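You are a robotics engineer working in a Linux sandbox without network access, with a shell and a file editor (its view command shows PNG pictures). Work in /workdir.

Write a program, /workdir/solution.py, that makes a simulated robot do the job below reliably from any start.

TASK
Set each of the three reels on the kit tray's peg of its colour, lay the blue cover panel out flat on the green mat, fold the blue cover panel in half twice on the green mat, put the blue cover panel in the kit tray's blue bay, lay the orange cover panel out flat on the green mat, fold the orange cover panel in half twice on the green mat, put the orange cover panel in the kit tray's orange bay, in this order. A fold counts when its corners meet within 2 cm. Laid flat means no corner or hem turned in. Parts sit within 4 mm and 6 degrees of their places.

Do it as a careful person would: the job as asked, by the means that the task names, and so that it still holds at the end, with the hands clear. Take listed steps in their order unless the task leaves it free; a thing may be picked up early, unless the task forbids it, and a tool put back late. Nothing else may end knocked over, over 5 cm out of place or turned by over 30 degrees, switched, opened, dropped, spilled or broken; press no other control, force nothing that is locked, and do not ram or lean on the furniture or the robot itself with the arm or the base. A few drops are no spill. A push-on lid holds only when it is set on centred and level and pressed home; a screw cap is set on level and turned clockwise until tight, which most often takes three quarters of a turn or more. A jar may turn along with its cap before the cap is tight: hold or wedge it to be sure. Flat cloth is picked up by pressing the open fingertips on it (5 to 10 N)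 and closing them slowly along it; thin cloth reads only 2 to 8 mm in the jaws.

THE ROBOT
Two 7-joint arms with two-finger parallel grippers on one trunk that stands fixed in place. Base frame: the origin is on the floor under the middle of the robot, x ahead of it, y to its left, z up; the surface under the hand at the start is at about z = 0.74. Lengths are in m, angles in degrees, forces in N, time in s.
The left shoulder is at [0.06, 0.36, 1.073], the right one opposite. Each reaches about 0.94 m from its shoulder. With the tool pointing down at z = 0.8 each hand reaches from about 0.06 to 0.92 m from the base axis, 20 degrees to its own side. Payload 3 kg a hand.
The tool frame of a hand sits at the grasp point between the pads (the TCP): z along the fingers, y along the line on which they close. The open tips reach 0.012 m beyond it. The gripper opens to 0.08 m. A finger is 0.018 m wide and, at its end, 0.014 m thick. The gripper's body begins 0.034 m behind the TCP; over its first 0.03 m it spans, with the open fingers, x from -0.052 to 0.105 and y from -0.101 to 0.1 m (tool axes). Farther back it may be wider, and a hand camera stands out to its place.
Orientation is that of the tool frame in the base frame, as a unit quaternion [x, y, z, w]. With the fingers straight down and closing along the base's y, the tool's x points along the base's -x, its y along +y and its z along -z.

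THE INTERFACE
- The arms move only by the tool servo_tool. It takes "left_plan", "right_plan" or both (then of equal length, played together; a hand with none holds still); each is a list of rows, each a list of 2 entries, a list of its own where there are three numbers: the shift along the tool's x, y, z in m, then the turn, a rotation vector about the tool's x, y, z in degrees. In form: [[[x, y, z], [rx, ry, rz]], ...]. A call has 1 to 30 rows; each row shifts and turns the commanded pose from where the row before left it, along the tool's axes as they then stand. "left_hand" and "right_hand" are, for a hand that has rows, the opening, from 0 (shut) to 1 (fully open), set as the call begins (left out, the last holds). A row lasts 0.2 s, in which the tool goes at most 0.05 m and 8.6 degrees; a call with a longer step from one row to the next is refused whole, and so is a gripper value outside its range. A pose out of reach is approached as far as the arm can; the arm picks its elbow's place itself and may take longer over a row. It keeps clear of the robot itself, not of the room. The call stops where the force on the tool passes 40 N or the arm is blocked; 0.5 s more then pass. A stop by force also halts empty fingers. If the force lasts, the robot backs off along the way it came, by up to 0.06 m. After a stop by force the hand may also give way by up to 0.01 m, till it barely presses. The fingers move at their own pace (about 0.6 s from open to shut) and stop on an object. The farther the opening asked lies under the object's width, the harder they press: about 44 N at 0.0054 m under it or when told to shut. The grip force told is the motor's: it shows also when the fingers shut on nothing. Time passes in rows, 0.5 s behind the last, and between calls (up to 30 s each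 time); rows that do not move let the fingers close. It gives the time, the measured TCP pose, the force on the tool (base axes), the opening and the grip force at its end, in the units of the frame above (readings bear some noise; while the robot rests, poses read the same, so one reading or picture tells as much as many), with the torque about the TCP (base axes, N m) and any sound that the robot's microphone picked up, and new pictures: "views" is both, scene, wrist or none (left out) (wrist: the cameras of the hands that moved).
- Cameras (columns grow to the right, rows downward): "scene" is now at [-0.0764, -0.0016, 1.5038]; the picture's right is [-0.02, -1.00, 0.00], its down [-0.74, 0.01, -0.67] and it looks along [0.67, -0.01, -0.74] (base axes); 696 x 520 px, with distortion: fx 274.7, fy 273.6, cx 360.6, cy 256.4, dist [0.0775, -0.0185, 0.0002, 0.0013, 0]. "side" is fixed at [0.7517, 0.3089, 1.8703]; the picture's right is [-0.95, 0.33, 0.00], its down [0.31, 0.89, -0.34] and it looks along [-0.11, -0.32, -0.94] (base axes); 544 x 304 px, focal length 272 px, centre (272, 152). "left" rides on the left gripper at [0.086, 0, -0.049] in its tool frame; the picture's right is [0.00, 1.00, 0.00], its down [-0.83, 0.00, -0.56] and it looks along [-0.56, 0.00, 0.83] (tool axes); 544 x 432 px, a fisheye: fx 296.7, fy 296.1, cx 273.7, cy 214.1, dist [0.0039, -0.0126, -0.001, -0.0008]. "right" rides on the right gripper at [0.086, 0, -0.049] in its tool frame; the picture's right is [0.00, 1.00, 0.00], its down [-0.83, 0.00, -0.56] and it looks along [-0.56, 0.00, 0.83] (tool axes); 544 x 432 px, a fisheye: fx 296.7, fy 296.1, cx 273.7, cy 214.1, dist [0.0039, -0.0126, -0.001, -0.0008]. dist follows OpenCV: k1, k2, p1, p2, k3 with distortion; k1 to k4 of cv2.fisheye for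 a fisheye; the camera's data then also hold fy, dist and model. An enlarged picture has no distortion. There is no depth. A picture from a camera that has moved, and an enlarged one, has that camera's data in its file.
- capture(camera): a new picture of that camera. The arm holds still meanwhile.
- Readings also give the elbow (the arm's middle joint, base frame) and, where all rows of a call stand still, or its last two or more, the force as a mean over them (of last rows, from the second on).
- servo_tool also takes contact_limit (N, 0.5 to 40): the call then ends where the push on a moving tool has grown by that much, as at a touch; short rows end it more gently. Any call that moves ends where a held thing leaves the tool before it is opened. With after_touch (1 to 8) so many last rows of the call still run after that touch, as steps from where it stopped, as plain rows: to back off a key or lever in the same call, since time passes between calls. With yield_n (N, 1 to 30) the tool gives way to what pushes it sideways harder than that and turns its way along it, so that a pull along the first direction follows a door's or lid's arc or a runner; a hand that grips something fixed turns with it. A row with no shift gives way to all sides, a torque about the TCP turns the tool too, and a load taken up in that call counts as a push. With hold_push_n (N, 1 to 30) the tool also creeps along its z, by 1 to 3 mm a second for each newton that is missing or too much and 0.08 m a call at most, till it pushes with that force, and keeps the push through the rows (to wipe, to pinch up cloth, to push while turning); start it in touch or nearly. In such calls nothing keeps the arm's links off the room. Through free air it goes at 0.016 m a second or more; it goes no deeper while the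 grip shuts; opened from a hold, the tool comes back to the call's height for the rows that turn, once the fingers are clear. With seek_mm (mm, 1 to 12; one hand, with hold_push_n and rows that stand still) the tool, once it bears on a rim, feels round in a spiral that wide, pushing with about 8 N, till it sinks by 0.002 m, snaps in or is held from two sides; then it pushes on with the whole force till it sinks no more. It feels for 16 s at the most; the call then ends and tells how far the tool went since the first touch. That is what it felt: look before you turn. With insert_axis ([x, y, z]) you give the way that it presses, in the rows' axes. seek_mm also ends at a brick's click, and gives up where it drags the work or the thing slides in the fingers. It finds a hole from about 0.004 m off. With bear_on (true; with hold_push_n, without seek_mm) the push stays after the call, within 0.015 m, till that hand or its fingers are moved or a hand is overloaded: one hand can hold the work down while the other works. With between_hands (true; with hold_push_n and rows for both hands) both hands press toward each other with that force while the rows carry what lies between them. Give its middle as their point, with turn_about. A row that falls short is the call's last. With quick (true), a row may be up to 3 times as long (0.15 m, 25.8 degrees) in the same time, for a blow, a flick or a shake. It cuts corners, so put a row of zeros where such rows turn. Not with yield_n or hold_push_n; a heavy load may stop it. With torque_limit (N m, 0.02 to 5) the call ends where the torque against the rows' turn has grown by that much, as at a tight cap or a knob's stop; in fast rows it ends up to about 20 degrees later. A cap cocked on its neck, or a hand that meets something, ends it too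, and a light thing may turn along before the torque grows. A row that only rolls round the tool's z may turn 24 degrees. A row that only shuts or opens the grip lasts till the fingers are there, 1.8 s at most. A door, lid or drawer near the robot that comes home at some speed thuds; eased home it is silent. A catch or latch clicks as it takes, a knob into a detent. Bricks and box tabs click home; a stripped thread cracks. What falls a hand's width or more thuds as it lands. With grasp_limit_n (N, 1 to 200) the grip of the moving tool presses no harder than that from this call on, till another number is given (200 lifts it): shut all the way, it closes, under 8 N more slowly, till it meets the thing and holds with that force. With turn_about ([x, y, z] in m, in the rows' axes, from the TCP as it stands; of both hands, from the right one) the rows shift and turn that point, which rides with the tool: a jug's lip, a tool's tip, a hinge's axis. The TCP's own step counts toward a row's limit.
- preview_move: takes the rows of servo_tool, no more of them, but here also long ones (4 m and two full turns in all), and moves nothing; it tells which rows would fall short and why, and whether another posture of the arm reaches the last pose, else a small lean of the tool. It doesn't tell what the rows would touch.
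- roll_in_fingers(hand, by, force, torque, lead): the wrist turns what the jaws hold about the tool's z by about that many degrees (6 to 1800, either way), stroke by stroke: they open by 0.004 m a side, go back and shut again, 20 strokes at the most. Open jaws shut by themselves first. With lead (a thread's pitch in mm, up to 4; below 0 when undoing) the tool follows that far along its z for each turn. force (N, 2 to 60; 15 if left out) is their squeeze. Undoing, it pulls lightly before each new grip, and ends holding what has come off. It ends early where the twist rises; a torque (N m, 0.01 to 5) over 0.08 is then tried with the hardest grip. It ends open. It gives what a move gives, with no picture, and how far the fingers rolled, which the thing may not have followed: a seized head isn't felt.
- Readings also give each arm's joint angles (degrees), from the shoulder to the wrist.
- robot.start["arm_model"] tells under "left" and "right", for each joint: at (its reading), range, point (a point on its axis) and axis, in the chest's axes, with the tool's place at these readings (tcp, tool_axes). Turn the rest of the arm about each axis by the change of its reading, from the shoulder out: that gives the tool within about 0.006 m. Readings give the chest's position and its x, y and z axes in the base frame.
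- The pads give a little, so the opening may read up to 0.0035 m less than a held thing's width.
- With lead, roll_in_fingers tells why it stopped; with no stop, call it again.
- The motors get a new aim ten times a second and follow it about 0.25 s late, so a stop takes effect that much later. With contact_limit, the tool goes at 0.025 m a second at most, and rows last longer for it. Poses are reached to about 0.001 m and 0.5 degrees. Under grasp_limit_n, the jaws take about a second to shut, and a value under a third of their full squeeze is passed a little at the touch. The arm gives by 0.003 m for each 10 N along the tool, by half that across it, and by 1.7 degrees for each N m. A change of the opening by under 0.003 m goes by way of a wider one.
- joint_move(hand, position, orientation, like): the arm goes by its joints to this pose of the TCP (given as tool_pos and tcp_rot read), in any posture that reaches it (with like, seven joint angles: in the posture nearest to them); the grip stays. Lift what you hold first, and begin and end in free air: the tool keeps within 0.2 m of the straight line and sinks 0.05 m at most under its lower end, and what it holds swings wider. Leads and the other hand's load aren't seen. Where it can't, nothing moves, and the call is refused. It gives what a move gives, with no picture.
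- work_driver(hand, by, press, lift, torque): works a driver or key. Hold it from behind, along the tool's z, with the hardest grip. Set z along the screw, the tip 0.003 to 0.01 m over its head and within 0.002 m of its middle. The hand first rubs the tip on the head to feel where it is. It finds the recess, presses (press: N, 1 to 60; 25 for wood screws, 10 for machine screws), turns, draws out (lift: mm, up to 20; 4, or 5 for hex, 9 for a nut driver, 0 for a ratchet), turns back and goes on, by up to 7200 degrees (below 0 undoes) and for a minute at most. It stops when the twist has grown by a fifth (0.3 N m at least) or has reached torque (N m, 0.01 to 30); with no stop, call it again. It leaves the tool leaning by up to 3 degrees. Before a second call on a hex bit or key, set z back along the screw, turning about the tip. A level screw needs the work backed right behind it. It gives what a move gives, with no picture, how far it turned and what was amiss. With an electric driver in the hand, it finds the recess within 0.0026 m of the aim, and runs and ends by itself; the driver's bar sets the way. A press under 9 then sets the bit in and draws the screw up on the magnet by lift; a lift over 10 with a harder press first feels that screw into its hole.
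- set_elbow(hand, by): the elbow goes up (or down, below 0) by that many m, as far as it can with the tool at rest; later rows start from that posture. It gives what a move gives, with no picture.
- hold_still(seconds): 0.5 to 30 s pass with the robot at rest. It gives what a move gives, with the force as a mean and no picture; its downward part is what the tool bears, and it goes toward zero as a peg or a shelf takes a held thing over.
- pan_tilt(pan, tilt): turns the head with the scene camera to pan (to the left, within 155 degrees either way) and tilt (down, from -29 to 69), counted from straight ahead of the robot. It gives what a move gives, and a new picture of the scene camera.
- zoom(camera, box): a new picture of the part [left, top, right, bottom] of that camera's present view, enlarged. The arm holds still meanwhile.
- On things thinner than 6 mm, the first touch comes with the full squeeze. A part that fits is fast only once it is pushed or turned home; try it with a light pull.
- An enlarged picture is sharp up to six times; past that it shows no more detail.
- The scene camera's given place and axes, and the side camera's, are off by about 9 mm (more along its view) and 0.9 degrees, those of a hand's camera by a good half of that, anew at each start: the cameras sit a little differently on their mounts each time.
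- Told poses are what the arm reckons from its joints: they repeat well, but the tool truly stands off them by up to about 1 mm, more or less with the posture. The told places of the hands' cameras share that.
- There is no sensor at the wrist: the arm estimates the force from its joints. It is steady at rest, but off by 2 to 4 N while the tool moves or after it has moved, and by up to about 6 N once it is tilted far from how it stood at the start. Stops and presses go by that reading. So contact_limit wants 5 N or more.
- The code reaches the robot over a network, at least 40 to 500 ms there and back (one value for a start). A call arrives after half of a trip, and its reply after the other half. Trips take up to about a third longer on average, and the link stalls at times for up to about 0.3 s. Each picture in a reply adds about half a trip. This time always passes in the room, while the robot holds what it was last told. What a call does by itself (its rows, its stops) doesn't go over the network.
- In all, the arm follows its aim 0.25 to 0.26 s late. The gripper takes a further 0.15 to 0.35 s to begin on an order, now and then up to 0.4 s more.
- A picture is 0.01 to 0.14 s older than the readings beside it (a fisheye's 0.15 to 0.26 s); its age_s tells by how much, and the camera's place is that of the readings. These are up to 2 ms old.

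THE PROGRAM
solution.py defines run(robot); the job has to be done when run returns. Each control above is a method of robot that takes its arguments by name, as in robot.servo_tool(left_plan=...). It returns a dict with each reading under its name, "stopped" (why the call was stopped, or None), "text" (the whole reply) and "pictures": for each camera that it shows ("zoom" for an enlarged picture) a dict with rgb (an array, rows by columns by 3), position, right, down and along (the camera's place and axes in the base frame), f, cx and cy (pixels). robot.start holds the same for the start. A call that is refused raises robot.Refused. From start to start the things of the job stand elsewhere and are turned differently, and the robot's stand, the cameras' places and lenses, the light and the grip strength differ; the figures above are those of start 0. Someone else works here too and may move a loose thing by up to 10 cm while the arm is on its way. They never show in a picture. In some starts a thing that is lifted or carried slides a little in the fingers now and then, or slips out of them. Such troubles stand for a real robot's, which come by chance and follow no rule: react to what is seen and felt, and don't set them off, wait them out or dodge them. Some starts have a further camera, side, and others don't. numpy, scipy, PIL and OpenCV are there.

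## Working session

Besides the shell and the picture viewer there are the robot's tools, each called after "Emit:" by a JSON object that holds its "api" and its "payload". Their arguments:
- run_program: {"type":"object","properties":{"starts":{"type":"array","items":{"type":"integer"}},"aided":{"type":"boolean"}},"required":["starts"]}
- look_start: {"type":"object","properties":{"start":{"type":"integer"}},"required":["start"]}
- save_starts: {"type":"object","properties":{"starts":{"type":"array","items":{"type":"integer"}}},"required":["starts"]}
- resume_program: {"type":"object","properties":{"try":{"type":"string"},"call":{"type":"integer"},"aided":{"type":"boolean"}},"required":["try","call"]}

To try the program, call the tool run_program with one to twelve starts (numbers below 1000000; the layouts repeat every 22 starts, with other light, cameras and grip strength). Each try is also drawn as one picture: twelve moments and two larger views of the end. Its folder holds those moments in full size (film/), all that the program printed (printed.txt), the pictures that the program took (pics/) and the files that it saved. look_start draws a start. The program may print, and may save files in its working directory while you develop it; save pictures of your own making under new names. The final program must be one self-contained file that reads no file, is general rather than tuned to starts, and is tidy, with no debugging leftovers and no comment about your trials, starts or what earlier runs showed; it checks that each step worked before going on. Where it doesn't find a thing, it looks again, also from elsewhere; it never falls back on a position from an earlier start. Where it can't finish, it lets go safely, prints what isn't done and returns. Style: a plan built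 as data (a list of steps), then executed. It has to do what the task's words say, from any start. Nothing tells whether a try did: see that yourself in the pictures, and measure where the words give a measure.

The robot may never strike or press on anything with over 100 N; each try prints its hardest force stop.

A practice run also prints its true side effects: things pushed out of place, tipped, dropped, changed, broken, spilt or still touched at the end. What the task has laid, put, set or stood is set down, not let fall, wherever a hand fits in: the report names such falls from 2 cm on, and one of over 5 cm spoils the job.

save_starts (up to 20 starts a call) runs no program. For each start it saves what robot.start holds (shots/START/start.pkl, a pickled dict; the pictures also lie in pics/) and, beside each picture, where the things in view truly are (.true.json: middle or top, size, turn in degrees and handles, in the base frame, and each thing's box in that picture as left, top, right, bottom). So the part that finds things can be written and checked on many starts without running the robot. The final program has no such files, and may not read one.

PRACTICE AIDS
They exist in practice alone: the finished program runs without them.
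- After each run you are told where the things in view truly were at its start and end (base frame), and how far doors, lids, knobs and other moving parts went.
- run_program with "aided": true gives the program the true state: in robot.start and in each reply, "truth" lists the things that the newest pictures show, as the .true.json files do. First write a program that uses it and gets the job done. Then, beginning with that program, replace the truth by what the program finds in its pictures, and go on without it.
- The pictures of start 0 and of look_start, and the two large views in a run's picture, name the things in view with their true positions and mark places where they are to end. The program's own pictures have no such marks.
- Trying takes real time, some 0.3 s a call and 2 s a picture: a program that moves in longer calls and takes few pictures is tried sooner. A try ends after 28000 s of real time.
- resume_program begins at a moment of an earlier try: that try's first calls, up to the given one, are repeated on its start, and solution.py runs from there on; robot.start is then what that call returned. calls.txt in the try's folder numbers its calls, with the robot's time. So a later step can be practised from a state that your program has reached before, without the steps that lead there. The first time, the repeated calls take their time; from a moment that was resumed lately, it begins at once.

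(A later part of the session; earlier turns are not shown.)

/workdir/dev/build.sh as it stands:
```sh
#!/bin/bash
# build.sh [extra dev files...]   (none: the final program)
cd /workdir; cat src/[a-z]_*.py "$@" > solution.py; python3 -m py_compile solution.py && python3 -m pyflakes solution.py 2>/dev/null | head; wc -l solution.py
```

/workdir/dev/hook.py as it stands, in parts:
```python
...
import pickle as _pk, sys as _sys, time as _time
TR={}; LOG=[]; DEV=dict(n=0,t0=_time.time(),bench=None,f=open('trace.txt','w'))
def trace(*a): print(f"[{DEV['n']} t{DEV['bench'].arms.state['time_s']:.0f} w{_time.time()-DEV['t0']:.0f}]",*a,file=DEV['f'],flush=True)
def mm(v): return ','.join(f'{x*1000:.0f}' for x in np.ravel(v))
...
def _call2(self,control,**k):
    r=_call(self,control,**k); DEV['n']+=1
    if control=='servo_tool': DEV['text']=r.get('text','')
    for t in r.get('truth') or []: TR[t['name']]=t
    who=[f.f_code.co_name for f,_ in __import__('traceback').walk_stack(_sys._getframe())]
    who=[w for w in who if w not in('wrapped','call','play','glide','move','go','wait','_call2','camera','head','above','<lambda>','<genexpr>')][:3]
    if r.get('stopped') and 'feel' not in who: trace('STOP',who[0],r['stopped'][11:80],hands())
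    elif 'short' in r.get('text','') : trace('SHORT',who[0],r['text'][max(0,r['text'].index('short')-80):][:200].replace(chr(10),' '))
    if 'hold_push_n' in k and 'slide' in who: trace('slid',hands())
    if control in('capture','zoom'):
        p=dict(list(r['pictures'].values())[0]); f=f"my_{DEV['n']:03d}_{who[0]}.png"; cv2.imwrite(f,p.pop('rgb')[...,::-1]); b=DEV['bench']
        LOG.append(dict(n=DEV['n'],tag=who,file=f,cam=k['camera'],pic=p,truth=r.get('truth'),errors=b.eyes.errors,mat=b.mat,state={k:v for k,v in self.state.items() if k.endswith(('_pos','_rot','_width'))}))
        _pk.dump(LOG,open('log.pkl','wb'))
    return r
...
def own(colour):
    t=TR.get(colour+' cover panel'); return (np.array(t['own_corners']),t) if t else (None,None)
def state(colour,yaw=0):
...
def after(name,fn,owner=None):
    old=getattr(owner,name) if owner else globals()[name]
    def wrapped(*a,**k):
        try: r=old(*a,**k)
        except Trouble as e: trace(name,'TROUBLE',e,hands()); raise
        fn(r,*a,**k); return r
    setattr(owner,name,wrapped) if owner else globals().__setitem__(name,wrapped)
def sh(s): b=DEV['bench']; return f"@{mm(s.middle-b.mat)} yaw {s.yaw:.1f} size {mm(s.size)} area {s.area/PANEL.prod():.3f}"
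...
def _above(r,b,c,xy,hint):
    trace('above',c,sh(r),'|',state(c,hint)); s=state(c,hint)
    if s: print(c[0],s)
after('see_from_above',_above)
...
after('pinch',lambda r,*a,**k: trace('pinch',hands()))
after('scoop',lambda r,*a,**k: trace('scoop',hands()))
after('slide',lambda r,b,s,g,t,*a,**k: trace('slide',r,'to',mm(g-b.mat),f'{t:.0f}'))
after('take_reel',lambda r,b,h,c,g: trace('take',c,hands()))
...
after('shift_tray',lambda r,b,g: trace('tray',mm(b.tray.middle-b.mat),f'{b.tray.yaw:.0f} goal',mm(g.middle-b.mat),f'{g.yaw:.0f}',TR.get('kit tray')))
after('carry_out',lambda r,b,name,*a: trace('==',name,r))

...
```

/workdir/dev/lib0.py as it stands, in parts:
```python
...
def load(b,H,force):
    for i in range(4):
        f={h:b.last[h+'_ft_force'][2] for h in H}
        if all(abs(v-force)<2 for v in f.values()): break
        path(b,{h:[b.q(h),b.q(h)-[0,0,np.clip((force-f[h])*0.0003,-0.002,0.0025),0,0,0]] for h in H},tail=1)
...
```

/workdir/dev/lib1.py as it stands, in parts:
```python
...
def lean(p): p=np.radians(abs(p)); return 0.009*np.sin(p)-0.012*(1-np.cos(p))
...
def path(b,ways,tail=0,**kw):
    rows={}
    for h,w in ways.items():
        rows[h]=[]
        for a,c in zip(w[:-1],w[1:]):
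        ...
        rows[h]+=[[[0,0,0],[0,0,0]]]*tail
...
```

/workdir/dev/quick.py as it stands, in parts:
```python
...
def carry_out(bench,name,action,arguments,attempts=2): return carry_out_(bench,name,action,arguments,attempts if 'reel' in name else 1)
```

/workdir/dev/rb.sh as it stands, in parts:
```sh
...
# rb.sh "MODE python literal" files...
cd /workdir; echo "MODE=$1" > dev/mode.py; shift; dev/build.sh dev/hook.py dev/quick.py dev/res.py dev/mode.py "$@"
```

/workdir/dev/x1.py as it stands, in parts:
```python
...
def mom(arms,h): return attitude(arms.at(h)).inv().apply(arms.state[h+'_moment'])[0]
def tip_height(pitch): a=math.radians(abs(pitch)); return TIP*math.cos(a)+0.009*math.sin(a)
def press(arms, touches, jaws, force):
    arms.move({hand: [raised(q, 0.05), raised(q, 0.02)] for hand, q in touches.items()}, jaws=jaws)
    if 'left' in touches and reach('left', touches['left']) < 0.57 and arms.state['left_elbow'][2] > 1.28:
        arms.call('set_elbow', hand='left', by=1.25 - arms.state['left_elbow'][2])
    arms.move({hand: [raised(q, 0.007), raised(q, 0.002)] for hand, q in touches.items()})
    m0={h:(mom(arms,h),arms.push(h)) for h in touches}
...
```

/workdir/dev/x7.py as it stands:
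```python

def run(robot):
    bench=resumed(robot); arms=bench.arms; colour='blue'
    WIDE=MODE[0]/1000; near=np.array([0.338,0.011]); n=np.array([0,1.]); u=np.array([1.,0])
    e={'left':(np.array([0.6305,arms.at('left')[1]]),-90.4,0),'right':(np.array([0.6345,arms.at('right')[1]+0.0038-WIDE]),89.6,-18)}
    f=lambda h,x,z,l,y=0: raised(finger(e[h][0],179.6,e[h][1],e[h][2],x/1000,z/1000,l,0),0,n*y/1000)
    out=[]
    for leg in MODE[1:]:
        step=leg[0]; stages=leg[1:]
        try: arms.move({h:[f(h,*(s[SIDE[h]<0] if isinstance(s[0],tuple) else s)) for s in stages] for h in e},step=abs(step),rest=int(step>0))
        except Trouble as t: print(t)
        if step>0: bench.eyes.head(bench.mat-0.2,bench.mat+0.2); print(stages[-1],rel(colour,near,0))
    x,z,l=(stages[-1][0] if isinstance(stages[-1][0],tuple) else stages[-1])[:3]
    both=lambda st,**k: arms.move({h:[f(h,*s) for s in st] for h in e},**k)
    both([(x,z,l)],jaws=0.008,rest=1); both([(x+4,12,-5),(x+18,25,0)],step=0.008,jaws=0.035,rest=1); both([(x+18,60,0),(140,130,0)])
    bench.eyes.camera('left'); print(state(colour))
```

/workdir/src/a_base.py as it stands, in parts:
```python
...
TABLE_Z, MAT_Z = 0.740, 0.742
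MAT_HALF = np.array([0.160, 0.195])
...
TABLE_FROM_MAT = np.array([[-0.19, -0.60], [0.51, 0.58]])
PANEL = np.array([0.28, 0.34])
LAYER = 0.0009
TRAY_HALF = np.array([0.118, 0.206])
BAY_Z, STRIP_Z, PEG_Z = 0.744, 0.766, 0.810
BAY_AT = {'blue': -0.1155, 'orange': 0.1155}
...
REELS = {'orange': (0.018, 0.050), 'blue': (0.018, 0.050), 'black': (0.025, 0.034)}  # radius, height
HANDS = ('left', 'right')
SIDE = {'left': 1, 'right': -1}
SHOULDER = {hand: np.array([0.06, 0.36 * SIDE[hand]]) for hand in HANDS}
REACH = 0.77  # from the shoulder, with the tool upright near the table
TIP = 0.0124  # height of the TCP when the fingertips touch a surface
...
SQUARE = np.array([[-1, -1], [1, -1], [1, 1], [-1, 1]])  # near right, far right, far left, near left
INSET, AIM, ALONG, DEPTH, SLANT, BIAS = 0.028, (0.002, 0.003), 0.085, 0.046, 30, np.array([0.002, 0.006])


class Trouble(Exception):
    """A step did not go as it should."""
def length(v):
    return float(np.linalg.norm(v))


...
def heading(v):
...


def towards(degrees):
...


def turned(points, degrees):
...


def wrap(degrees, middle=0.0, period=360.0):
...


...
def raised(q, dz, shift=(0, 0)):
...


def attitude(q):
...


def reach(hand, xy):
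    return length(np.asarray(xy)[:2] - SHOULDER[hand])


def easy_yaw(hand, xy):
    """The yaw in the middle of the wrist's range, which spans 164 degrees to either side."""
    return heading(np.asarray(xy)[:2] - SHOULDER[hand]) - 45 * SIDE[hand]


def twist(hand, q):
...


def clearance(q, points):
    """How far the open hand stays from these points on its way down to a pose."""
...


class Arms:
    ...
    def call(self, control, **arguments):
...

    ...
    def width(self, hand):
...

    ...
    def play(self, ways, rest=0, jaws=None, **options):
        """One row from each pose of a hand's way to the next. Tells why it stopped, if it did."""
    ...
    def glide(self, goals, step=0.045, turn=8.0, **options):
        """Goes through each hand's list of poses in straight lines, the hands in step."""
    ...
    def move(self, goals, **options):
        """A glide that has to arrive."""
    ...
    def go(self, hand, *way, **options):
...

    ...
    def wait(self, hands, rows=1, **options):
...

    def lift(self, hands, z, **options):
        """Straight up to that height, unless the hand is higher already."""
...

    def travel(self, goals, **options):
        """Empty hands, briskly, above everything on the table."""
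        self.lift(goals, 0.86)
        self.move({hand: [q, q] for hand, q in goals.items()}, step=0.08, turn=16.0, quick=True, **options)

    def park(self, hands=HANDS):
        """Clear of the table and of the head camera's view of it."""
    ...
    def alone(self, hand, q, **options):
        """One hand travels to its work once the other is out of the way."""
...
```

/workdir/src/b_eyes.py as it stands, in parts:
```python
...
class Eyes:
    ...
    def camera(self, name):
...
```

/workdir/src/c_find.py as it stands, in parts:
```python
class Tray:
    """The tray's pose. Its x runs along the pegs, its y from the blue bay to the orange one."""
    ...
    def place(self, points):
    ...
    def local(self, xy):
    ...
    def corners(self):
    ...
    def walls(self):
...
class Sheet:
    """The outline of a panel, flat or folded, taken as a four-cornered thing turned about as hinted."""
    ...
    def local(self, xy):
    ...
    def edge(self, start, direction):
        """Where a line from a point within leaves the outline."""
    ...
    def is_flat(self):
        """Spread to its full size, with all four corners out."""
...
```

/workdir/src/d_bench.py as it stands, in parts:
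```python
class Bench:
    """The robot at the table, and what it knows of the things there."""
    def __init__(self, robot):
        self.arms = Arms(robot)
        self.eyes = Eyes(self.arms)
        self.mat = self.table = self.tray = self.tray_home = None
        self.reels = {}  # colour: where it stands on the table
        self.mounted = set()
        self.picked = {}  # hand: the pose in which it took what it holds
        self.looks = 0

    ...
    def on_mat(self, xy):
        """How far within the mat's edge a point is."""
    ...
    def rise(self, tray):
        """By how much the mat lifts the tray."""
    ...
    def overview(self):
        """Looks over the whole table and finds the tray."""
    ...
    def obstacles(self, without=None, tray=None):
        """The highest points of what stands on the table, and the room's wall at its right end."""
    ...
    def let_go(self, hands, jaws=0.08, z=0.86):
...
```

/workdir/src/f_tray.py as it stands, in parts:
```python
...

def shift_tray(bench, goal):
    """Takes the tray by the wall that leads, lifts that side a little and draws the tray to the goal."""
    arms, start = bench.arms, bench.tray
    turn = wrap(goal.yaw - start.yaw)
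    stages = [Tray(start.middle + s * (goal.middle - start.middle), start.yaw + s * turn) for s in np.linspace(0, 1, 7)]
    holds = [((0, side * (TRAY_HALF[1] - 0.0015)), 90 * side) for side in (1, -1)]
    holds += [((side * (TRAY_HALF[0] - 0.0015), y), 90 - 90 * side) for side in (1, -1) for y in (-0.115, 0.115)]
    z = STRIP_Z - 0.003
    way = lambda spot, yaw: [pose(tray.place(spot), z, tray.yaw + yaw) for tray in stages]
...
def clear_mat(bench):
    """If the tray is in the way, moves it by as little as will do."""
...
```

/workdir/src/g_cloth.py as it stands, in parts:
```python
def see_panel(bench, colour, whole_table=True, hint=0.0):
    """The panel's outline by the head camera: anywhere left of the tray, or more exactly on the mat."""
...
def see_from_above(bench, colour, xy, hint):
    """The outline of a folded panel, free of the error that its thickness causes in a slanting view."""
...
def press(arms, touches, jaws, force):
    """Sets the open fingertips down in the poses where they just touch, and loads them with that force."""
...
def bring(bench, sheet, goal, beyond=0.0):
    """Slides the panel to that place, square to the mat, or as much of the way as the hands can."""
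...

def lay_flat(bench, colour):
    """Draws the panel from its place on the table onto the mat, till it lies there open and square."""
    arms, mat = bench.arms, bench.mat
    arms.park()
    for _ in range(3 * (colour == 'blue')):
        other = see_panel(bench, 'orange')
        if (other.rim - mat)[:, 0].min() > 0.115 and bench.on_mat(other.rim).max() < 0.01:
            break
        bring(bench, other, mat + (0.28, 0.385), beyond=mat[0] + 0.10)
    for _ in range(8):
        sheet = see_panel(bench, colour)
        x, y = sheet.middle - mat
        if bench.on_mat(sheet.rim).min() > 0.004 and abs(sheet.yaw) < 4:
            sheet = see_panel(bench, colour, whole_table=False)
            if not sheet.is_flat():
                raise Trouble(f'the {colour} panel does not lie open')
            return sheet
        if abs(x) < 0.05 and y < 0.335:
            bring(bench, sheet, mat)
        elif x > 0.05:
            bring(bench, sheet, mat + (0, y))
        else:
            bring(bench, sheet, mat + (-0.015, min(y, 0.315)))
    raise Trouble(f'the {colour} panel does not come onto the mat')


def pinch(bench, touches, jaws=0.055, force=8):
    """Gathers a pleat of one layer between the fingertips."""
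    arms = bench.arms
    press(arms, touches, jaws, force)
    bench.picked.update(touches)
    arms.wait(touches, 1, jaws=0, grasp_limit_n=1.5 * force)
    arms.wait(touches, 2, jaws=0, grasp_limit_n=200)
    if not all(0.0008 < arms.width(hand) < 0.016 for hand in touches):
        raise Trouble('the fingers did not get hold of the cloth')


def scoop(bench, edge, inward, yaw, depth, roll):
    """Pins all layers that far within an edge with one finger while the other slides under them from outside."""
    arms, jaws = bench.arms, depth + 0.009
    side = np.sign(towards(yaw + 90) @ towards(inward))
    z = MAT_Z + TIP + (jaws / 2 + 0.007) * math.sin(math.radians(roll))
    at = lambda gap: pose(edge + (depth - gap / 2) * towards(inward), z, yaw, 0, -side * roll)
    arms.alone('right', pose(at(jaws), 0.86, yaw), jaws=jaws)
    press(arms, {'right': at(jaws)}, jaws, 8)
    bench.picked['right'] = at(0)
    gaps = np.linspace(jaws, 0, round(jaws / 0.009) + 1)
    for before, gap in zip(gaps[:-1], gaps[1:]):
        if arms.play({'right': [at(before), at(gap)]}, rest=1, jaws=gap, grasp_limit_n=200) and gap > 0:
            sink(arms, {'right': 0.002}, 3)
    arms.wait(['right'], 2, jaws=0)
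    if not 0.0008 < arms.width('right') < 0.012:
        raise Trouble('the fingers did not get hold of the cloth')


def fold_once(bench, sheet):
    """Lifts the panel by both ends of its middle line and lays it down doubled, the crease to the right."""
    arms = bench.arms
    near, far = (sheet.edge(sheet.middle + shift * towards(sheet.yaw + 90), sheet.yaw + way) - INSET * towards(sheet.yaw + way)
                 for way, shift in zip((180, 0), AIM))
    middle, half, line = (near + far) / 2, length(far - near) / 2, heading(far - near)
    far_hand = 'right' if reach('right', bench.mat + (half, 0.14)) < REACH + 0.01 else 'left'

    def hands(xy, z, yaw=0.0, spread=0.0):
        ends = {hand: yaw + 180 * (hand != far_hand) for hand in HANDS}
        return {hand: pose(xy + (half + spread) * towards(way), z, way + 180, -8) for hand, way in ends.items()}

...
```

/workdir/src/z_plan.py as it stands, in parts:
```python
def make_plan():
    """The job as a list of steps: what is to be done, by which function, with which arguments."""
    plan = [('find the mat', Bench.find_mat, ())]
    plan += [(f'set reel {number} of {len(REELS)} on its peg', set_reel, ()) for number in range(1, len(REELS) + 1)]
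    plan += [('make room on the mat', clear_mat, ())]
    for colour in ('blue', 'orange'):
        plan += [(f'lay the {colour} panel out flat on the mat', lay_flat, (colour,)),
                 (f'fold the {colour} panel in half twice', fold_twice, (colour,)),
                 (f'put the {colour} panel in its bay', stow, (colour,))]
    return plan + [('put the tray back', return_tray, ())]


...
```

```bash
cd /workdir && cp -r src dev/src_v1 && python3 - <<'EOF'
import re
s=open('src/a_base.py').read()
s=s.replace("INSET, AIM, ALONG, DEPTH, SLANT, BIAS = 0.028, (0.002, 0.003), 0.085, 0.046, 30, np.array([0.002, 0.006])\n",
'''
# The outer fingertip's way at an edge that it turns up: inward and upward from the edge (m), and the hand's lean.
PEEL_HEM = [(-0.007, 0, 2), (0.004, 0, 2), (0.007, 0.004, 4), (0.010, 0.010, 8), (0.016, 0.017, 10), (0.020, 0.005, 10)]
PEEL_CREASE = [(-0.008, 0, 2), (0.004, 0, 2), (0.007, 0.004, 4), (0.011, 0.010, 8), (0.018, 0.017, 10), (0.024, 0.004, 10)]
TUNE = dict(inset=0.0175, aim=(0.0, 0.002), end=0.019, aside=0.004, rise=0.0, step=0.012, near_pitch=-8)
''')
s=s.replace('''def easy_yaw(hand, xy):''','''def stretch(hand, q):
    """How far the wrist is from the shoulder."""
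    return reach(hand, q[:3] - attitude(q).apply((0, 0, 0.19)))


def easy_yaw(hand, xy):''')
s=s.replace('''    def travel(self, goals, **options):
        """Empty hands, briskly, above everything on the table."""
        self.lift(goals, 0.86)
        self.move({hand: [q, q] for hand, q in goals.items()}, step=0.08, turn=16.0, quick=True, **options)
''','''    def straighten(self, hands):
        """Raises an elbow that has swung out to the side."""
        for hand in hands:
            out = towards(heading(self.at(hand)[:2] - SHOULDER[hand]) + 90 * SIDE[hand])
            if (self.state[hand + '_elbow'][:2] - SHOULDER[hand]) @ out > 0.12:
                self.call('set_elbow', hand=hand, by=0.2)

    def travel(self, goals, **options):
        """Empty hands, briskly, above everything on the table."""
        self.lift(goals, 0.86)
        self.move({hand: [q, q] for hand, q in goals.items()}, step=0.08, turn=16.0, quick=True, **options)
        self.straighten(goals)
''')
open('src/a_base.py','w').write(s)

g=open('src/g_cloth.py').read()
head=g[:g.index('def lay_flat')]
new='''def pinch(bench, touches, jaws=0.055, force=8):
    """Gathers a pleat of one layer between the fingertips."""
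    arms = bench.arms
    press(arms, touches, jaws, force)
    bench.picked.update(touches)
    arms.wait(touches, 1, jaws=0, grasp_limit_n=1.5 * force)
    arms.wait(touches, 2, jaws=0, grasp_limit_n=200)
    if not all(0.0008 < arms.width(hand) < 0.016 for hand in touches):
        raise Trouble('the fingers did not get hold of the cloth')


def lift_onto_mat(bench, sheet):
    """Pinches up the middle of the edge that lies along the mat, and draws it over the mat's rim."""
    arms = bench.arms
    spot = sheet.edge(sheet.middle, sheet.yaw - 90) + 0.026 * towards(sheet.yaw + 90)
    hand = 'right' if reach('right', spot) < REACH else 'left'
    grip = pose(spot, TABLE_Z + LAYER + tip_height(12), sheet.yaw - 90 * SIDE[hand], -12)
    arms.alone(hand, raised(grip, 0.1), jaws=0.055)
    pinch(bench, {hand: grip})
    way = bench.mat + (-0.005, MAT_HALF[1] - 0.04) - spot
    arms.go(hand, raised(grip, 0.035), raised(grip, 0.035, 0.7 * way), raised(grip, 0.008, way), step=0.015)
    bench.let_go([hand], jaws=0.06)
    arms.park()


def lay_flat(bench, colour):
    """Draws the panel from its place on the table onto the mat, till it lies there open and square."""
    arms, mat = bench.arms, bench.mat
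    arms.park()
    for _ in range(3 * (colour == 'blue')):
        other = see_panel(bench, 'orange')
        if (other.rim - mat)[:, 0].min() > 0.125 and bench.on_mat(other.rim).max() < 0.005:
            break
        bring(bench, other, mat + (0.285, 0.39), beyond=mat[0] + 0.10)
    for _ in range(10):
        sheet = see_panel(bench, colour)
        x, y = sheet.middle - mat
        if bench.on_mat(sheet.rim).min() > 0.003 and abs(sheet.yaw) < 4:
            if not see_panel(bench, colour, whole_table=False).is_flat():
                raise Trouble(f'the {colour} panel does not lie open')
            return
        if bench.on_mat(sheet.rim).max() < 0.006:
            if abs(x) < 0.03:
                lift_onto_mat(bench, sheet)
            else:
                bring(bench, sheet, mat + (-0.005, max(y, 0.385)))
        elif abs(x) < 0.05 and y < 0.335:
            bring(bench, sheet, mat)
        else:
            bring(bench, sheet, mat + (-0.015, min(y, 0.315)))
    raise Trouble(f'the {colour} panel does not come onto the mat')


def fold_once(bench, colour):
    """Lifts the panel by both ends of its middle line and lays it down doubled, the crease to the right."""
    arms, mat = bench.arms, bench.mat
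    arms.park()
    sheet = see_panel(bench, colour, whole_table=False)
    if sheet.area < 0.93 * PANEL.prod():
        raise Trouble(f'the {colour} panel does not lie open')
    near, far = (sheet.edge(sheet.middle + shift * towards(sheet.yaw + 90), sheet.yaw + way) - TUNE['inset'] * towards(sheet.yaw + way)
                 for way, shift in zip((180, 0), TUNE['aim']))
    middle, half, line = (near + far) / 2, length(far - near) / 2, heading(far - near)
    far_hand = 'right' if reach('left', near) > 0.43 else 'left'

    def hands(xy, z, yaw=0.0, spread=0.0):
        ends = {hand: yaw + 180 * (hand != far_hand) for hand in HANDS}
        return {hand: pose(xy + (half + spread) * towards(way), z, way + 180, -8) for hand, way in ends.items()}

    def both(*stages, **options):
        arms.move({hand: [stage[hand] for stage in stages] for hand in HANDS}, **options)

    aside = -90 * SIDE[far_hand]
    arms.travel(hands(middle, 0.98, -aside * 0.55, 0.10), jaws=0.055)
    both(hands(middle, 0.87, line - aside * 0.2, 0.02))
    pinch(bench, hands(middle, MAT_Z + LAYER + tip_height(8), line))
    handy = np.clip(np.interp(mat[0], (0.44, 0.59), (0, -0.06)), mat[1] - 0.08, mat[1] + 0.09)
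    end = np.array([mat[0] + 0.003, handy - PANEL[1] / 4])
    both(hands(middle, 0.80, line), *(hands(end + (0, y), z) for y, z in
                                      ((0.07, 0.915), (0.21, 0.92), (0.17, 0.885), (0.04, 0.78), (0, 0.765))), step=0.025)
    bench.let_go(HANDS, jaws=0.06)
    both(hands(end, 0.98, -aside * 0.55, 0.10))
    bench.cloth = see_from_above(bench, colour, end + (0, PANEL[1] / 4), 0)
    if not 0.45 < bench.cloth.area / PANEL.prod() < 0.56:
        raise Trouble('the first fold is poor')


class Hold:
    """A hand at an edge of the cloth, steered by the tip of the finger that comes from outside."""

    def __init__(self, edge, inward, yaw, pitch):
        self.edge, self.inward, self.yaw, self.pitch = edge, inward, yaw, pitch

    def pose(self, along, up, lean, jaws=0.0, aside=0.0):
        side = np.sign(towards(self.yaw + 90) @ towards(self.inward))
        z = MAT_Z + up + tip_height(self.pitch) - TIP * math.cos(math.radians(self.pitch))
        q = pose(self.edge + turned((along, aside), self.inward), z, self.yaw, self.pitch, -side * lean)
        q[:3] += attitude(q).apply((0, side * jaws / 2, -TIP))
        return q


def peel(bench, holds, way, jaws):
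    """One finger of each hand pushes the edge up and over, with all its layers; then the other finger shuts on it."""
    arms = bench.arms
    poses = lambda spot, gap: {hand: hold.pose(*spot, gap) for hand, hold in holds.items()}
    touches = poses(way[0], jaws)
    arms.park([hand for hand in HANDS if hand not in holds])
    arms.travel({hand: raised(q, 0.11, -0.05 * (len(holds) - 1) * towards(q[3])) for hand, q in touches.items()}, jaws=jaws)
    press(arms, touches, jaws, 4)
    sunk = {hand: arms.at(hand)[2] - q[2] for hand, q in touches.items()}
    for spot in way[1:]:
        arms.glide({hand: [raised(q, sunk[hand] * (spot[1] == 0))] for hand, q in poses(spot, jaws).items()}, step=0.004, turn=4)
    bench.picked.update(poses(way[-1], 0))
    for gap in jaws * np.array([0.75, 0.5, 0.25, 0]):
        arms.play({hand: [poses(way[-1], gap + jaws / 4)[hand], q] for hand, q in poses(way[-1], gap).items()},
                  rest=1, jaws=gap, grasp_limit_n=200)
    arms.wait(holds, 2, jaws=0)
    if not all(0.0008 < arms.width(hand) < 0.008 for hand in holds):
        raise Trouble('the fingers did not get hold of the cloth')


def fold_again(bench, colour):
    """Takes the doubled panel's far edge in both hands and lays it over onto the near edge."""
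    arms, sheet = bench.arms, bench.cloth
    far, near = sheet.corners[2:]
    left = sheet.edge(far + turned((-0.05, -0.020), sheet.yaw), sheet.yaw)
    right = sheet.edge(left + turned((-0.05, -0.131), sheet.yaw), sheet.yaw)
    holds = {'left': Hold(left, sheet.yaw + 180, sheet.yaw - 90, 0), 'right': Hold(right, sheet.yaw + 180, sheet.yaw + 90, -26)}
    peel(bench, holds, PEEL_HEM, 0.044)
    end, aside = turned(near - far, -sheet.yaw - 180) - (TUNE['end'], TUNE['aside'])

    def both(*stages, **options):
        arms.move({hand: [hold.pose(*stage, aside=aside * min(1, 1.3 * stage[0] / end)) for stage in stages]
                   for hand, hold in holds.items()}, rest=1, **options)

    up = TUNE['rise']
    for stages in ([(0.045, 0.042 + up / 2, 8), (0.100, 0.100 + up, 0)], [(end / 2, end / 2 + up / 2, 0)], [(end - 0.08, 0.086, 0)], [(end - 0.025, 0.034, -4)],
                   [(end - 0.008, 0.014, -8), (end, 0.006, -10)]):
        both(*stages, step=TUNE['step'])
    both((end, 0.006, -10), jaws=0.008)
    both((end + 0.004, 0.012, -5), (end + 0.018, 0.025, 0), step=0.008, jaws=0.035)
    bench.picked.clear()
    both((end + 0.018, 0.06, 0), (end / 2, 0.13, 0))
    bench.cloth = see_from_above(bench, colour, near + turned((0.07, -0.085), sheet.yaw), 0)
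    if not 0.21 < bench.cloth.area / PANEL.prod() < 0.3:
        raise Trouble('the second fold is poor')


def stow(bench, colour):
    """Takes the folded panel by its first crease and trails it into its bay."""
    arms = bench.arms
    bench.overview()
    packet = see_from_above(bench, colour, bench.cloth.middle, 0)
    trail = best_trail(bench, bench.tray, colour, packet.middle, packet.yaw - 90)
    if trail is None:
        raise Trouble(f'the hand has no room at the {colour} bay')
    turn = packet.yaw - 90 - trail.out
    middle = packet.middle + turned((packet.local(packet.rim)[:, 0].max() - packet.size[0] / 2, 0), packet.yaw)
    hold = Hold(packet.edge(middle + turned(trail.shift, turn), packet.yaw - 90), packet.yaw + 90, trail.yaw + turn, trail.pitch)
    peel(bench, {'right': hold}, PEEL_CREASE, 0.05)
    high = hold.pose(0.144, HANGING + 0.076, 0)
    arms.go('right', hold.pose(0.064, 0.046, 0), hold.pose(0.144, HANGING + 0.006, 0), high, step=0.025)
    arms.go('right', pose(trail.way[0], high[2], trail.yaw, trail.pitch), step=0.025)
    arms.straighten(['right'])
    arms.go('right', *trail.way, step=0.018, rest=1)
    arms.wait(['right'], 1, jaws=0.01)
    bench.picked.clear()
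    arms.go('right', *trail.leave, step=0.008, jaws=0.03)
    arms.lift(['right'], 0.86)
    bench.cloth = see_from_above(bench, colour, bench.tray.place((0, BAY_AT[colour])), trail.out + 90)
'''
open('src/g_cloth.py','w').write(head+new)

s=open('src/a_base.py').read()
s=s.replace('''def reach(hand, xy):''','''def tip_height(pitch):
    """Height of the TCP when the tips of the pitched fingers touch a surface."""
    return TIP * math.cos(math.radians(pitch)) + 0.009 * abs(math.sin(math.radians(pitch)))


def reach(hand, xy):''')
s=s.replace("LAYER = 0.0009\n","LAYER = 0.0009\nHANGING = 0.162  # length of a folded panel that hangs from the fingertips\n")
open('src/a_base.py','w').write(s)

f=open('src/f_tray.py').read()
old=f[:f.index('def shift_tray')]
new='''

class Trail:
    """A way for the right hand to draw a hanging panel along a bay till it lies there."""

    def __init__(self, bench, tray, colour, back, facing, pitch, shift):
        away = tray.yaw + 90 * np.sign(BAY_AT[colour])
        self.out, self.yaw, self.pitch = tray.yaw + back, away + facing, pitch
        self.shift = shift * towards(away)
        end = tray.place((0, BAY_AT[colour])) + self.shift + (HANGING - 0.088) * towards(self.out)
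        floor = BAY_Z + bench.rise(tray) + tip_height(pitch)
        at = lambda before, up: pose(end - before * towards(self.out), floor + up, self.yaw, pitch)
        self.way = [at(HANGING + 0.03, HANGING + 0.03), at(HANGING, HANGING + 0.008), at(HANGING - 0.04, HANGING - 0.02),
                    at(0.03, 0.04), at(0, 0.008)]
        self.leave = [at(-0.004, 0.012), at(-0.012, 0.03)]


def best_trail(bench, tray, colour, packet, crease, margin=0.0):
    """The easiest way into a bay for a panel that lies at that place, with its crease facing that way; or None."""
    things = bench.obstacles(tray=tray)
    things = things[things[:, 2] > 0.78]
    best = (np.inf, None)
    for back, (facing, pitch, shift) in itertools.product((0, 180), ((180, 0, 0), (180, -15, 0), (0, 20, 0), (0, 12, 0.012), (0, 0, 0.026))):
        trail = Trail(bench, tray, colour, back, facing, pitch, shift)
        pick = pose(packet + 0.085 * towards(crease), 0, trail.yaw + crease - trail.out, pitch)
        poses = [trail.way[0], *trail.way[-2:], trail.leave[-1]]
        twists = [twist('right', q) for q in (pick, *poses)]
        cost = max(0, max(twists) - 100) / 50 + abs(pitch) / 50 + shift / 0.04 + abs(wrap(crease - trail.out)) / 300
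        if (cost < best[0] and max(twists) < 152 and all(0.29 + margin < stretch('right', q) < REACH + 0.012 - margin for q in poses)
                and min(clearance(q, things) for q in poses) > 0.006 and min(clearance(q, things[:24]) for q in poses) > margin):
            best = cost, trail
    return best[1]


def tray_suits(bench, tray, margin):
    """Whether the tray, standing so, leaves the mat to the panels and the hand room at both bays."""
    return ((np.abs(tray.walls() - bench.mat) - PANEL / 2).max(1).min() > margin
            and all(best_trail(bench, tray, colour, bench.mat - (0.07, 0), -90, margin / 2) for colour in BAY_AT))


'''
open('src/f_tray.py','w').write(f.replace(old,new))

z=open('src/z_plan.py').read()
z=z.replace("""(f'fold the {colour} panel in half twice', fold_twice, (colour,)),""","""(f'fold the {colour} panel in half', fold_once, (colour,)),
                 (f'fold the {colour} panel in half again', fold_again, (colour,)),""")
open('src/z_plan.py','w').write(z)
d=open('src/d_bench.py').read()
d=d.replace("        self.mounted = set()\n","        self.mounted = set()\n        self.cloth = None  # the outline of the panel in work, as last seen\n")
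open('src/d_bench.py','w').write(d)
EOF
cat dev/tab.py dev/sol.py; dev/build.sh
```

```text
import json,glob,numpy as np
def tr(s):
    d={}
    for f in glob.glob(f'shots/{s}/pics/*.true.json'):
        j=json.load(open(f)); j=j if isinstance(j,list) else j.get('things',j)
        for t in j: d[t['name']]=t
    return d
if __name__=='__main__':
  for s in range(22):
    d=tr(s); m=np.array(d['green mat']['top'][:2]); t=d['kit tray']
    R=lambda p:(np.hypot(p[0]-.06,p[1]+.36),np.hypot(p[0]-.06,p[1]-.36))
    f=lambda p:f'{p[0]*100:.0f},{p[1]*100:.0f}'
    print(s,'mat',f(m),'tray',f(t['centre']),'rel',f(np.array(t['centre'][:2])-m),[v for k,v in t.items() if 'turn' in k or 'yaw' in k],'bays',*[f(d[f"kit tray's {c} bay"]['top'])+f"({R(d[f'''kit tray's {c} bay''']['top'])[0]*100:.0f})" for c in('blue','orange')],'| reels',*[f(d[n]['centre'])+'(%.0f/%.0f)'%tuple(np.array(R(d[n]['centre']))*100) for n in('orange thread reel','blue thread reel','elastic reel') if n in d],'| B',f(np.array(d['blue cover panel']['centre'][:2])-m),'O',f(np.array(d['orange cover panel']['centre'][:2])-m))
import glob as _g
for _f in sorted(_g.glob('/workdir/src/[a-z]_*.py')): exec(compile(open(_f).read(),_f,'exec'))
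np.set_printoptions(precision=1,suppress=True,linewidth=200)
1125 solution.py
```

```bash
cd /workdir && sed -i 's/(180, -15, 0)/(180, 15, 0)/' src/f_tray.py && sed -i "s/aside=0.004, rise/aside=0.0, rise/" src/a_base.py && cat > dev/mock.py <<'EOF'
# dry run of the cloth steps with ideal kinematics, for all layouts
import sys,pickle,time; sys.path.insert(0,'dev')
exec(open('dev/sol.py').read()); from tab import tr
class R:
    class Refused(Exception): pass
    def __init__(s,st): s.start=st; s.s={k:v for k,v in st.items() if k!='pictures'}; s.log=[]; s.calls=0; s.rows=0
    def servo_tool(s,**k):
        s.calls+=1; s.rows+=max(len(k.get(h+'_plan',[])) for h in HANDS)
        for h in HANDS:
            p=np.array(s.s[h+'_tool_pos']); q=Rotation.from_quat(s.s[h+'_tcp_rot']); m=3 if k.get('quick') else 1
            for d,r in k.get(h+'_plan',[]):
                assert length(d)<=0.05*m and length(r)<=8.6*m,(d,r)
                p=p+q.apply(d); q=q*Rotation.from_rotvec(r,degrees=True)
                yaw=heading(q.as_matrix()[:2,1])-90
                s.log.append((h,reach(h,p-q.apply((0,0,.19))),abs(wrap(yaw-easy_yaw(h,p))),p[2]))
            s.s[h+'_tool_pos']=p; s.s[h+'_tcp_rot']=q.as_quat()
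            if h+'_hand' in k: s.s[h+'_gripper_width']=max(0.002,k[h+'_hand']*.08)
            s.s[h+'_ft_force']=[0,0,6]
        return dict(s.s,stopped=None)
    def set_elbow(s,**k): return dict(s.s,stopped=None)
    def take(s):
        o=' '.join(f"{h[0]}{min(l[1] for l in L):.2f}-{max(l[1] for l in L):.2f}/{max(l[2] for l in L):.0f}" for h in HANDS for L in [[l for l in s.log if l[0]==h and l[3]<1.0]] if L); s.log=[]; return o
def rect(c,size,yaw=0):
    C=c+turned(np.array(size)/2*SQUARE,yaw); return Sheet(np.concatenate([np.linspace(a,b,200,endpoint=False) for a,b in zip(C,np.roll(C,-1,0))]))
for n in map(int,sys.argv[1:]) if sys.argv[1:] else range(22):
    d=tr(n); r=R(pickle.load(open(f'shots/{n}/start.pkl','rb'))); b=Bench(r); b.mat=np.array(d['green mat']['top'][:2]); b.table=b.mat+TABLE_FROM_MAT; b.arms.middle=b.mat[1]
    c=np.array(d['kit tray']['centre'][:2]); o=np.array(d["kit tray's orange bay"]['top'][:2]); b.tray=home=Tray(c,heading(o-c)-90); b.mounted=set(REELS)
    b.overview=lambda: b.arms.park(); b.eyes.camera=lambda h: None; b.track_tray=lambda v: False
    t0=time.time(); clear_mat(b); out=f"{n} mat {b.mat*100} tray {(b.tray.middle-home.middle)*100} {b.tray.yaw-home.yaw:.0f} {r.take()} {time.time()-t0:.1f}s"
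    SIZES=[]
    see_panel=lambda b,*a,**k: rect(b.mat,PANEL)
    def see_from_above(b,c,xy,hint): b.arms.park(['left']); return rect(xy,SIZES.pop(0))
    for colour in BAY_AT:
        SIZES[:]=[(.292,.172),(.145,.172),(.145,.172),(.145,.172)]
        fold_once(b,colour); a=r.take(); fold_again(b,colour); f=r.take()
        t=best_trail(b,b.tray,colour,b.cloth.middle,-90)
        stow(b,colour)
        if colour=='blue': out+=f' | F1 {a} | F2 {f}'
        out+=f' | out{wrap(t.out):.0f} y{wrap(t.yaw):.0f} p{t.pitch} s{length(t.shift)*1000:.0f} {r.take()}'
    lift_onto_mat(b,rect(b.mat+(0,.385),PANEL)); print(out,'| L',r.take(),flush=True)
EOF
python3 dev/mock.py
```

```text
0 mat [59.   1.5] tray [0. 0.] 0  0.0s | F1 l0.40-0.63/96 r0.70-0.80/117 | F2 l0.51-0.78/20 r0.40-0.71/73 | out-60 y30 p0 s26 r0.50-0.76/82 | out120 y30 p0 s0 r0.45-0.59/108 | L l0.51-0.55/34 r0.46-0.46/6
1 mat [ 44.  -13.5] tray [  0. -13.] 0 r0.39-0.45/39 0.4s | F1 l0.36-0.55/108 r0.54-0.69/111 | F2 l0.40-0.64/16 r0.27-0.57/68 | out-99 y-9 p0 s0 r0.38-0.48/96 | out-99 y-9 p20 s0 r0.42-0.72/92 | L r0.44-0.67/28
2 mat [44.   6.5] tray [0. 0.] 0  0.0s | F1 l0.55-0.69/110 r0.24-0.54/107 | F2 l0.37-0.62/21 r0.28-0.58/21 | out68 y-22 p20 s0 r0.36-0.70/92 | out-112 y-22 p0 s0 r0.36-0.52/99 | L r0.36-0.73/66
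3 mat [54.  -3.5] tray [ 10. -18.] -64 r0.42-0.48/97 0.8s | F1 l0.38-0.59/98 r0.65-0.77/114 | F2 l0.46-0.73/20 r0.36-0.66/69 | out-67 y23 p0 s0 r0.44-0.56/88 | out-67 y23 p12 s12 r0.49-0.78/85 | L r0.55-0.74/16
4 mat [49.   1.5] tray [0. 0.] 0  0.0s | F1 l0.31-0.54/101 r0.60-0.74/110 | F2 l0.41-0.67/20 r0.33-0.62/66 | out-67 y23 p20 s0 r0.47-0.75/90 | out113 y23 p0 s0 r0.41-0.54/98 | L r0.42-0.72/27
5 mat [54.  -3.5] tray [0. 0.] 0  0.0s | F1 l0.38-0.59/98 r0.65-0.77/114 | F2 l0.46-0.73/20 r0.36-0.66/69 | out-84 y6 p20 s0 r0.50-0.73/85 | out-84 y6 p0 s0 r0.41-0.56/88 | L r0.43-0.71/25
6 mat [44.  -3.5] tray [0. 0.] 0  0.0s | F1 l0.30-0.50/105 r0.55-0.72/106 | F2 l0.37-0.62/20 r0.30-0.58/63 | out-95 y-5 p0 s0 r0.40-0.52/99 | out-95 y-5 p20 s0 r0.43-0.74/96 | L r0.49-0.68/33
7 mat [44.  -3.5] tray [0. 0.] 0  0.0s | F1 l0.30-0.50/105 r0.55-0.72/106 | F2 l0.37-0.62/20 r0.30-0.58/63 | out-74 y16 p20 s0 r0.43-0.63/96 | out-74 y16 p0 s0 r0.29-0.52/99 | L r0.34-0.65/22
8 mat [54.  -3.5] tray [0. 0.] 0  0.0s | F1 l0.38-0.59/98 r0.65-0.77/114 | F2 l0.46-0.73/20 r0.36-0.66/69 | out-90 y-0 p0 s0 r0.42-0.56/88 | out-90 y-0 p20 s0 r0.50-0.73/85 | L r0.55-0.71/33
9 mat [49.   1.5] tray [ 0. -5.] 24 r0.42-0.45/92 0.5s | F1 l0.31-0.54/101 r0.60-0.74/110 | F2 l0.41-0.67/20 r0.33-0.62/66 | out-108 y-18 p0 s0 r0.43-0.54/93 | out72 y-18 p12 s12 r0.39-0.77/97 | L r0.55-0.74/59
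10 mat [59.  -8.5] tray [ 0. -4.] 0 r0.52-0.55/29 0.3s | F1 l0.45-0.63/96 r0.70-0.80/117 | F2 l0.51-0.78/20 r0.40-0.71/73 | out-89 y-179 p0 s0 r0.47-0.77/147 | out-89 y1 p0 s0 r0.48-0.58/83 | L r0.52-0.71/26
11 mat [49.   1.5] tray [0. 0.] 0  0.0s | F1 l0.31-0.54/101 r0.60-0.74/110 | F2 l0.41-0.67/20 r0.33-0.62/66 | out-100 y-10 p0 s0 r0.40-0.54/93 | out80 y-10 p20 s0 r0.38-0.71/98 | L r0.55-0.72/52
12 mat [49.  -8.5] tray [0. 0.] 0  0.0s | F1 l0.37-0.54/101 r0.60-0.74/110 | F2 l0.41-0.67/20 r0.33-0.62/66 | out-97 y-7 p0 s0 r0.43-0.54/93 | out-97 y-7 p20 s0 r0.46-0.78/90 | L r0.49-0.73/31
13 mat [49.   1.5] tray [0. 0.] 0  0.0s | F1 l0.31-0.54/101 r0.60-0.74/110 | F2 l0.41-0.67/20 r0.33-0.62/66 | out-80 y10 p0 s0 r0.36-0.54/93 | out-80 y10 p20 s0 r0.47-0.68/90 | L r0.55-0.72/27
14 mat [49.   1.5] tray [0. 0.] 0  0.0s | F1 l0.31-0.54/101 r0.60-0.74/110 | F2 l0.41-0.67/20 r0.33-0.62/66 | out-88 y2 p20 s0 r0.47-0.73/90 | out-88 y2 p0 s0 r0.42-0.54/93 | L r0.42-0.72/29
15 mat [49.   1.5] tray [  8. -19.] 64 r0.55-0.66/111 0.5s | F1 l0.31-0.54/101 r0.60-0.74/110 | F2 l0.41-0.67/20 r0.33-0.62/66 | out-109 y-19 p0 s0 r0.38-0.54/93 | out71 y-19 p20 s0 r0.38-0.71/98 | L r0.55-0.72/60
16 mat [49.   1.5] tray [0. 0.] 0  0.0s | F1 l0.31-0.54/101 r0.60-0.74/110 | F2 l0.41-0.67/20 r0.33-0.62/66 | out-98 y-8 p0 s0 r0.40-0.54/93 | out-98 y-8 p20 s0 r0.47-0.73/90 | L r0.55-0.72/41
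17 mat [49.   1.5] tray [0. 0.] 0  0.0s | F1 l0.31-0.54/101 r0.60-0.74/110 | F2 l0.41-0.67/20 r0.33-0.62/66 | out-67 y23 p20 s0 r0.47-0.76/90 | out-67 y23 p15 s0 r0.47-0.56/91 | L r0.50-0.72/17
18 mat [49.  -8.5] tray [0. 0.] 0  0.0s | F1 l0.37-0.54/101 r0.60-0.74/110 | F2 l0.41-0.67/20 r0.33-0.62/66 | out-87 y3 p20 s0 r0.46-0.72/90 | out-87 y3 p0 s0 r0.39-0.54/93 | L r0.40-0.64/20
19 mat [54.  -3.5] tray [ 6. -7.] 56 r0.66-0.76/116 0.4s | F1 l0.38-0.59/98 r0.65-0.77/114 | F2 l0.46-0.73/20 r0.36-0.66/69 | out72 y162 p0 s0 r0.46-0.75/134 | out-108 y-18 p0 s0 r0.46-0.56/88 | L r0.47-0.71/47
20 mat [59.   1.5] tray [-4.  1.] -8 r0.45-0.48/32 0.4s | F1 l0.40-0.63/96 r0.70-0.80/117 | F2 l0.51-0.78/20 r0.40-0.71/73 | out-71 y19 p0 s26 r0.50-0.76/82 | out109 y19 p0 s0 r0.46-0.58/108 | L l0.51-0.55/34 r0.46-0.46/17
21 mat [49.   1.5] tray [0. 0.] 0  0.0s | F1 l0.31-0.54/101 r0.60-0.74/110 | F2 l0.41-0.67/20 r0.33-0.62/66 | out-97 y-7 p0 s0 r0.43-0.54/93 | out-97 y-7 p12 s12 r0.47-0.78/90 | L r0.55-0.72/39
```

```bash
cd /workdir && python3 - <<'EOF'
g=open('src/g_cloth.py').read()
a=g.index("    def hands(xy, z, yaw=0.0, spread=0.0):"); b=g.index("    pinch(bench, hands(middle, MAT_Z")
g=g[:a]+'''    def hands(xy, z, yaw=0.0):
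        ends = {hand: yaw + 180 * (hand != far_hand) for hand in HANDS}
        return {hand: pose(xy + half * towards(way), z, way + 180, -8) for hand, way in ends.items()}

    def both(*stages, **options):
        arms.move({hand: [stage[hand] for stage in stages] for hand in HANDS}, **options)

    arms.travel(hands(middle, 0.87, line), jaws=0.055)
'''+g[b:]
g=g.replace("    both(hands(end, 0.98, -aside * 0.55, 0.10))\n","    arms.park()\n")
a=g.index("class Hold:"); b=g.index("def peel(")
g=g[:a]+g[b:]
open('src/g_cloth.py','w').write(g)
f=open('src/f_tray.py').read()
a=f.index("class Trail:"); b=f.index("def best_trail")
f=f[:a]+'''class Hold:
    """A hand at an edge of the cloth, steered by the tip of the finger that comes from outside."""

    def __init__(self, edge, inward, yaw, pitch, floor=MAT_Z):
        self.edge, self.inward, self.yaw, self.pitch, self.floor = edge, inward, yaw, pitch, floor

    def pose(self, along, up, lean=0.0, jaws=0.0, aside=0.0):
        side = np.sign(towards(self.yaw + 90) @ towards(self.inward))
        z = self.floor + up + tip_height(self.pitch) - TIP * math.cos(math.radians(self.pitch))
        q = pose(self.edge + turned((along, aside), self.inward), z, self.yaw, self.pitch, -side * lean)
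        q[:3] += attitude(q).apply((0, side * jaws / 2, -TIP))
        return q


class Trail:
    """A way for the right hand to draw a hanging panel along a bay till it lies there."""

    def __init__(self, bench, tray, colour, back, facing, pitch, shift):
        away = tray.yaw + 90 * np.sign(BAY_AT[colour])
        self.out, self.yaw, self.pitch = tray.yaw + back, away + facing, pitch
        self.shift = shift * towards(away)
        end = tray.place((0, BAY_AT[colour])) + self.shift + (HANGING - 0.088) * towards(self.out)
        at = Hold(end, self.out + 180, self.yaw, pitch, BAY_Z + bench.rise(tray)).pose
        self.way = [at(HANGING + 0.03, HANGING + 0.03), at(HANGING, HANGING + 0.008), at(HANGING - 0.04, HANGING - 0.02),
                    at(0.03, 0.04), at(0, 0.008)]
        self.leave = [at(-0.004, 0.012), at(-0.012, 0.03)]


'''+f[b:]
open('src/f_tray.py','w').write(f)

h=open('dev/hook.py').read()
h=h.replace("after('scoop',lambda r,*a,**k: trace('scoop',hands()))\n","""def _peeled(r,b,holds,*a):
    for hd in holds: b.eyes.camera(hd)
    trace('peel',hands(),'|',rel(DEV['colour'],list(holds.values())[0].edge,list(holds.values())[0].inward))
def rel(colour,o,yaw):
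    C,t=own(colour); return '' if C is None else ' '.join(mm([*turned(c[:2]-o[:2],-yaw),c[2]-.742]) for c in C)
after('peel',_peeled)
after('lift_onto_mat',lambda r,*a: trace('lifted'))
after('best_trail',lambda t,b,tray,c,p,cr,*m: m or t is None or trace(f'trail out{wrap(t.out):.0f} y{wrap(t.yaw):.0f} p{t.pitch} s{length(t.shift)*1000:.0f}'))
""")
h=h.replace("""    trace('above',c,sh(r),'|',state(c,hint)); s=state(c,hint)
    if s: print(c[0],s)""","""    trace('above',c,sh(r),'|',state(c,r.yaw if hint==0 else hint))""")
h=h.replace("after('carry_out',lambda r,b,name,*a: trace('==',name,r))","""def _done(r,b,name,*a): trace('==',name,r,f"elbow-wall {DEV.pop('ew',0):.2f} elbowz {DEV.pop('ez',0):.2f}")
after('carry_out',_done)""")
h=h.replace("    for t in r.get('truth') or []: TR[t['name']]=t\n","""    for t in r.get('truth') or []: TR[t['name']]=t
    if DEV['bench'] and DEV['bench'].mat is not None and 'right_elbow' in r:
        DEV['ew']=min(DEV.get('ew',9),r['right_elbow'][1]-DEV['bench'].mat[1]+0.62); DEV['ez']=min(DEV.get('ez',9),r['right_elbow'][2])
    if control=='set_elbow': trace('elbow',k['hand'],f"{k['by']:.2f}",r[k['hand']+'_elbow'])
""")
h=h.replace("DEV=dict(n=0,","DEV=dict(colour='blue',n=0,")
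open('dev/hook.py','w').write(h)
open('dev/y1.py','w').write('''

def run(robot):
    bench=Bench(robot); H=int(abs(robot.start['left_tool_pos'][0])*1e4)+int(abs(robot.start['right_tool_pos'][1])*1e4)
    for name,action,args in make_plan():
        if action is lay_flat:
            DEV['colour']=args[0]; V=(H+(args[0]=='orange')*3)%4
            TUNE.update(rise=[0,0.008][V%2],end=[0.017,0.022][V//2]); trace('VARIANT',V,TUNE)
        if not carry_out(bench,name,action,args,1 if action in(fold_again,stow) else 2) and 'reel' not in name: break
    bench.arms.park(); bench.eyes.head(*bench.table); trace('END',state('blue'),'|',state('orange'))
''')
EOF
python3 dev/mock.py 2 20 && dev/build.sh dev/hook.py dev/y1.py
```

```text
2 mat [44.   6.5] tray [0. 0.] 0  0.0s | F1 l0.52-0.69/110 r0.36-0.54/107 | F2 l0.37-0.62/21 r0.30-0.58/21 | out68 y-22 p20 s0 r0.36-0.70/92 | out-112 y-22 p0 s0 r0.36-0.52/99 | L r0.36-0.73/66
20 mat [59.   1.5] tray [-4.  1.] -8 r0.45-0.48/32 0.5s | F1 l0.47-0.63/96 r0.62-0.80/117 | F2 l0.51-0.78/20 r0.40-0.71/31 | out-71 y19 p0 s26 r0.50-0.76/82 | out109 y19 p0 s0 r0.46-0.58/108 | L l0.51-0.55/34 r0.46-0.46/17
1208 solution.py
```

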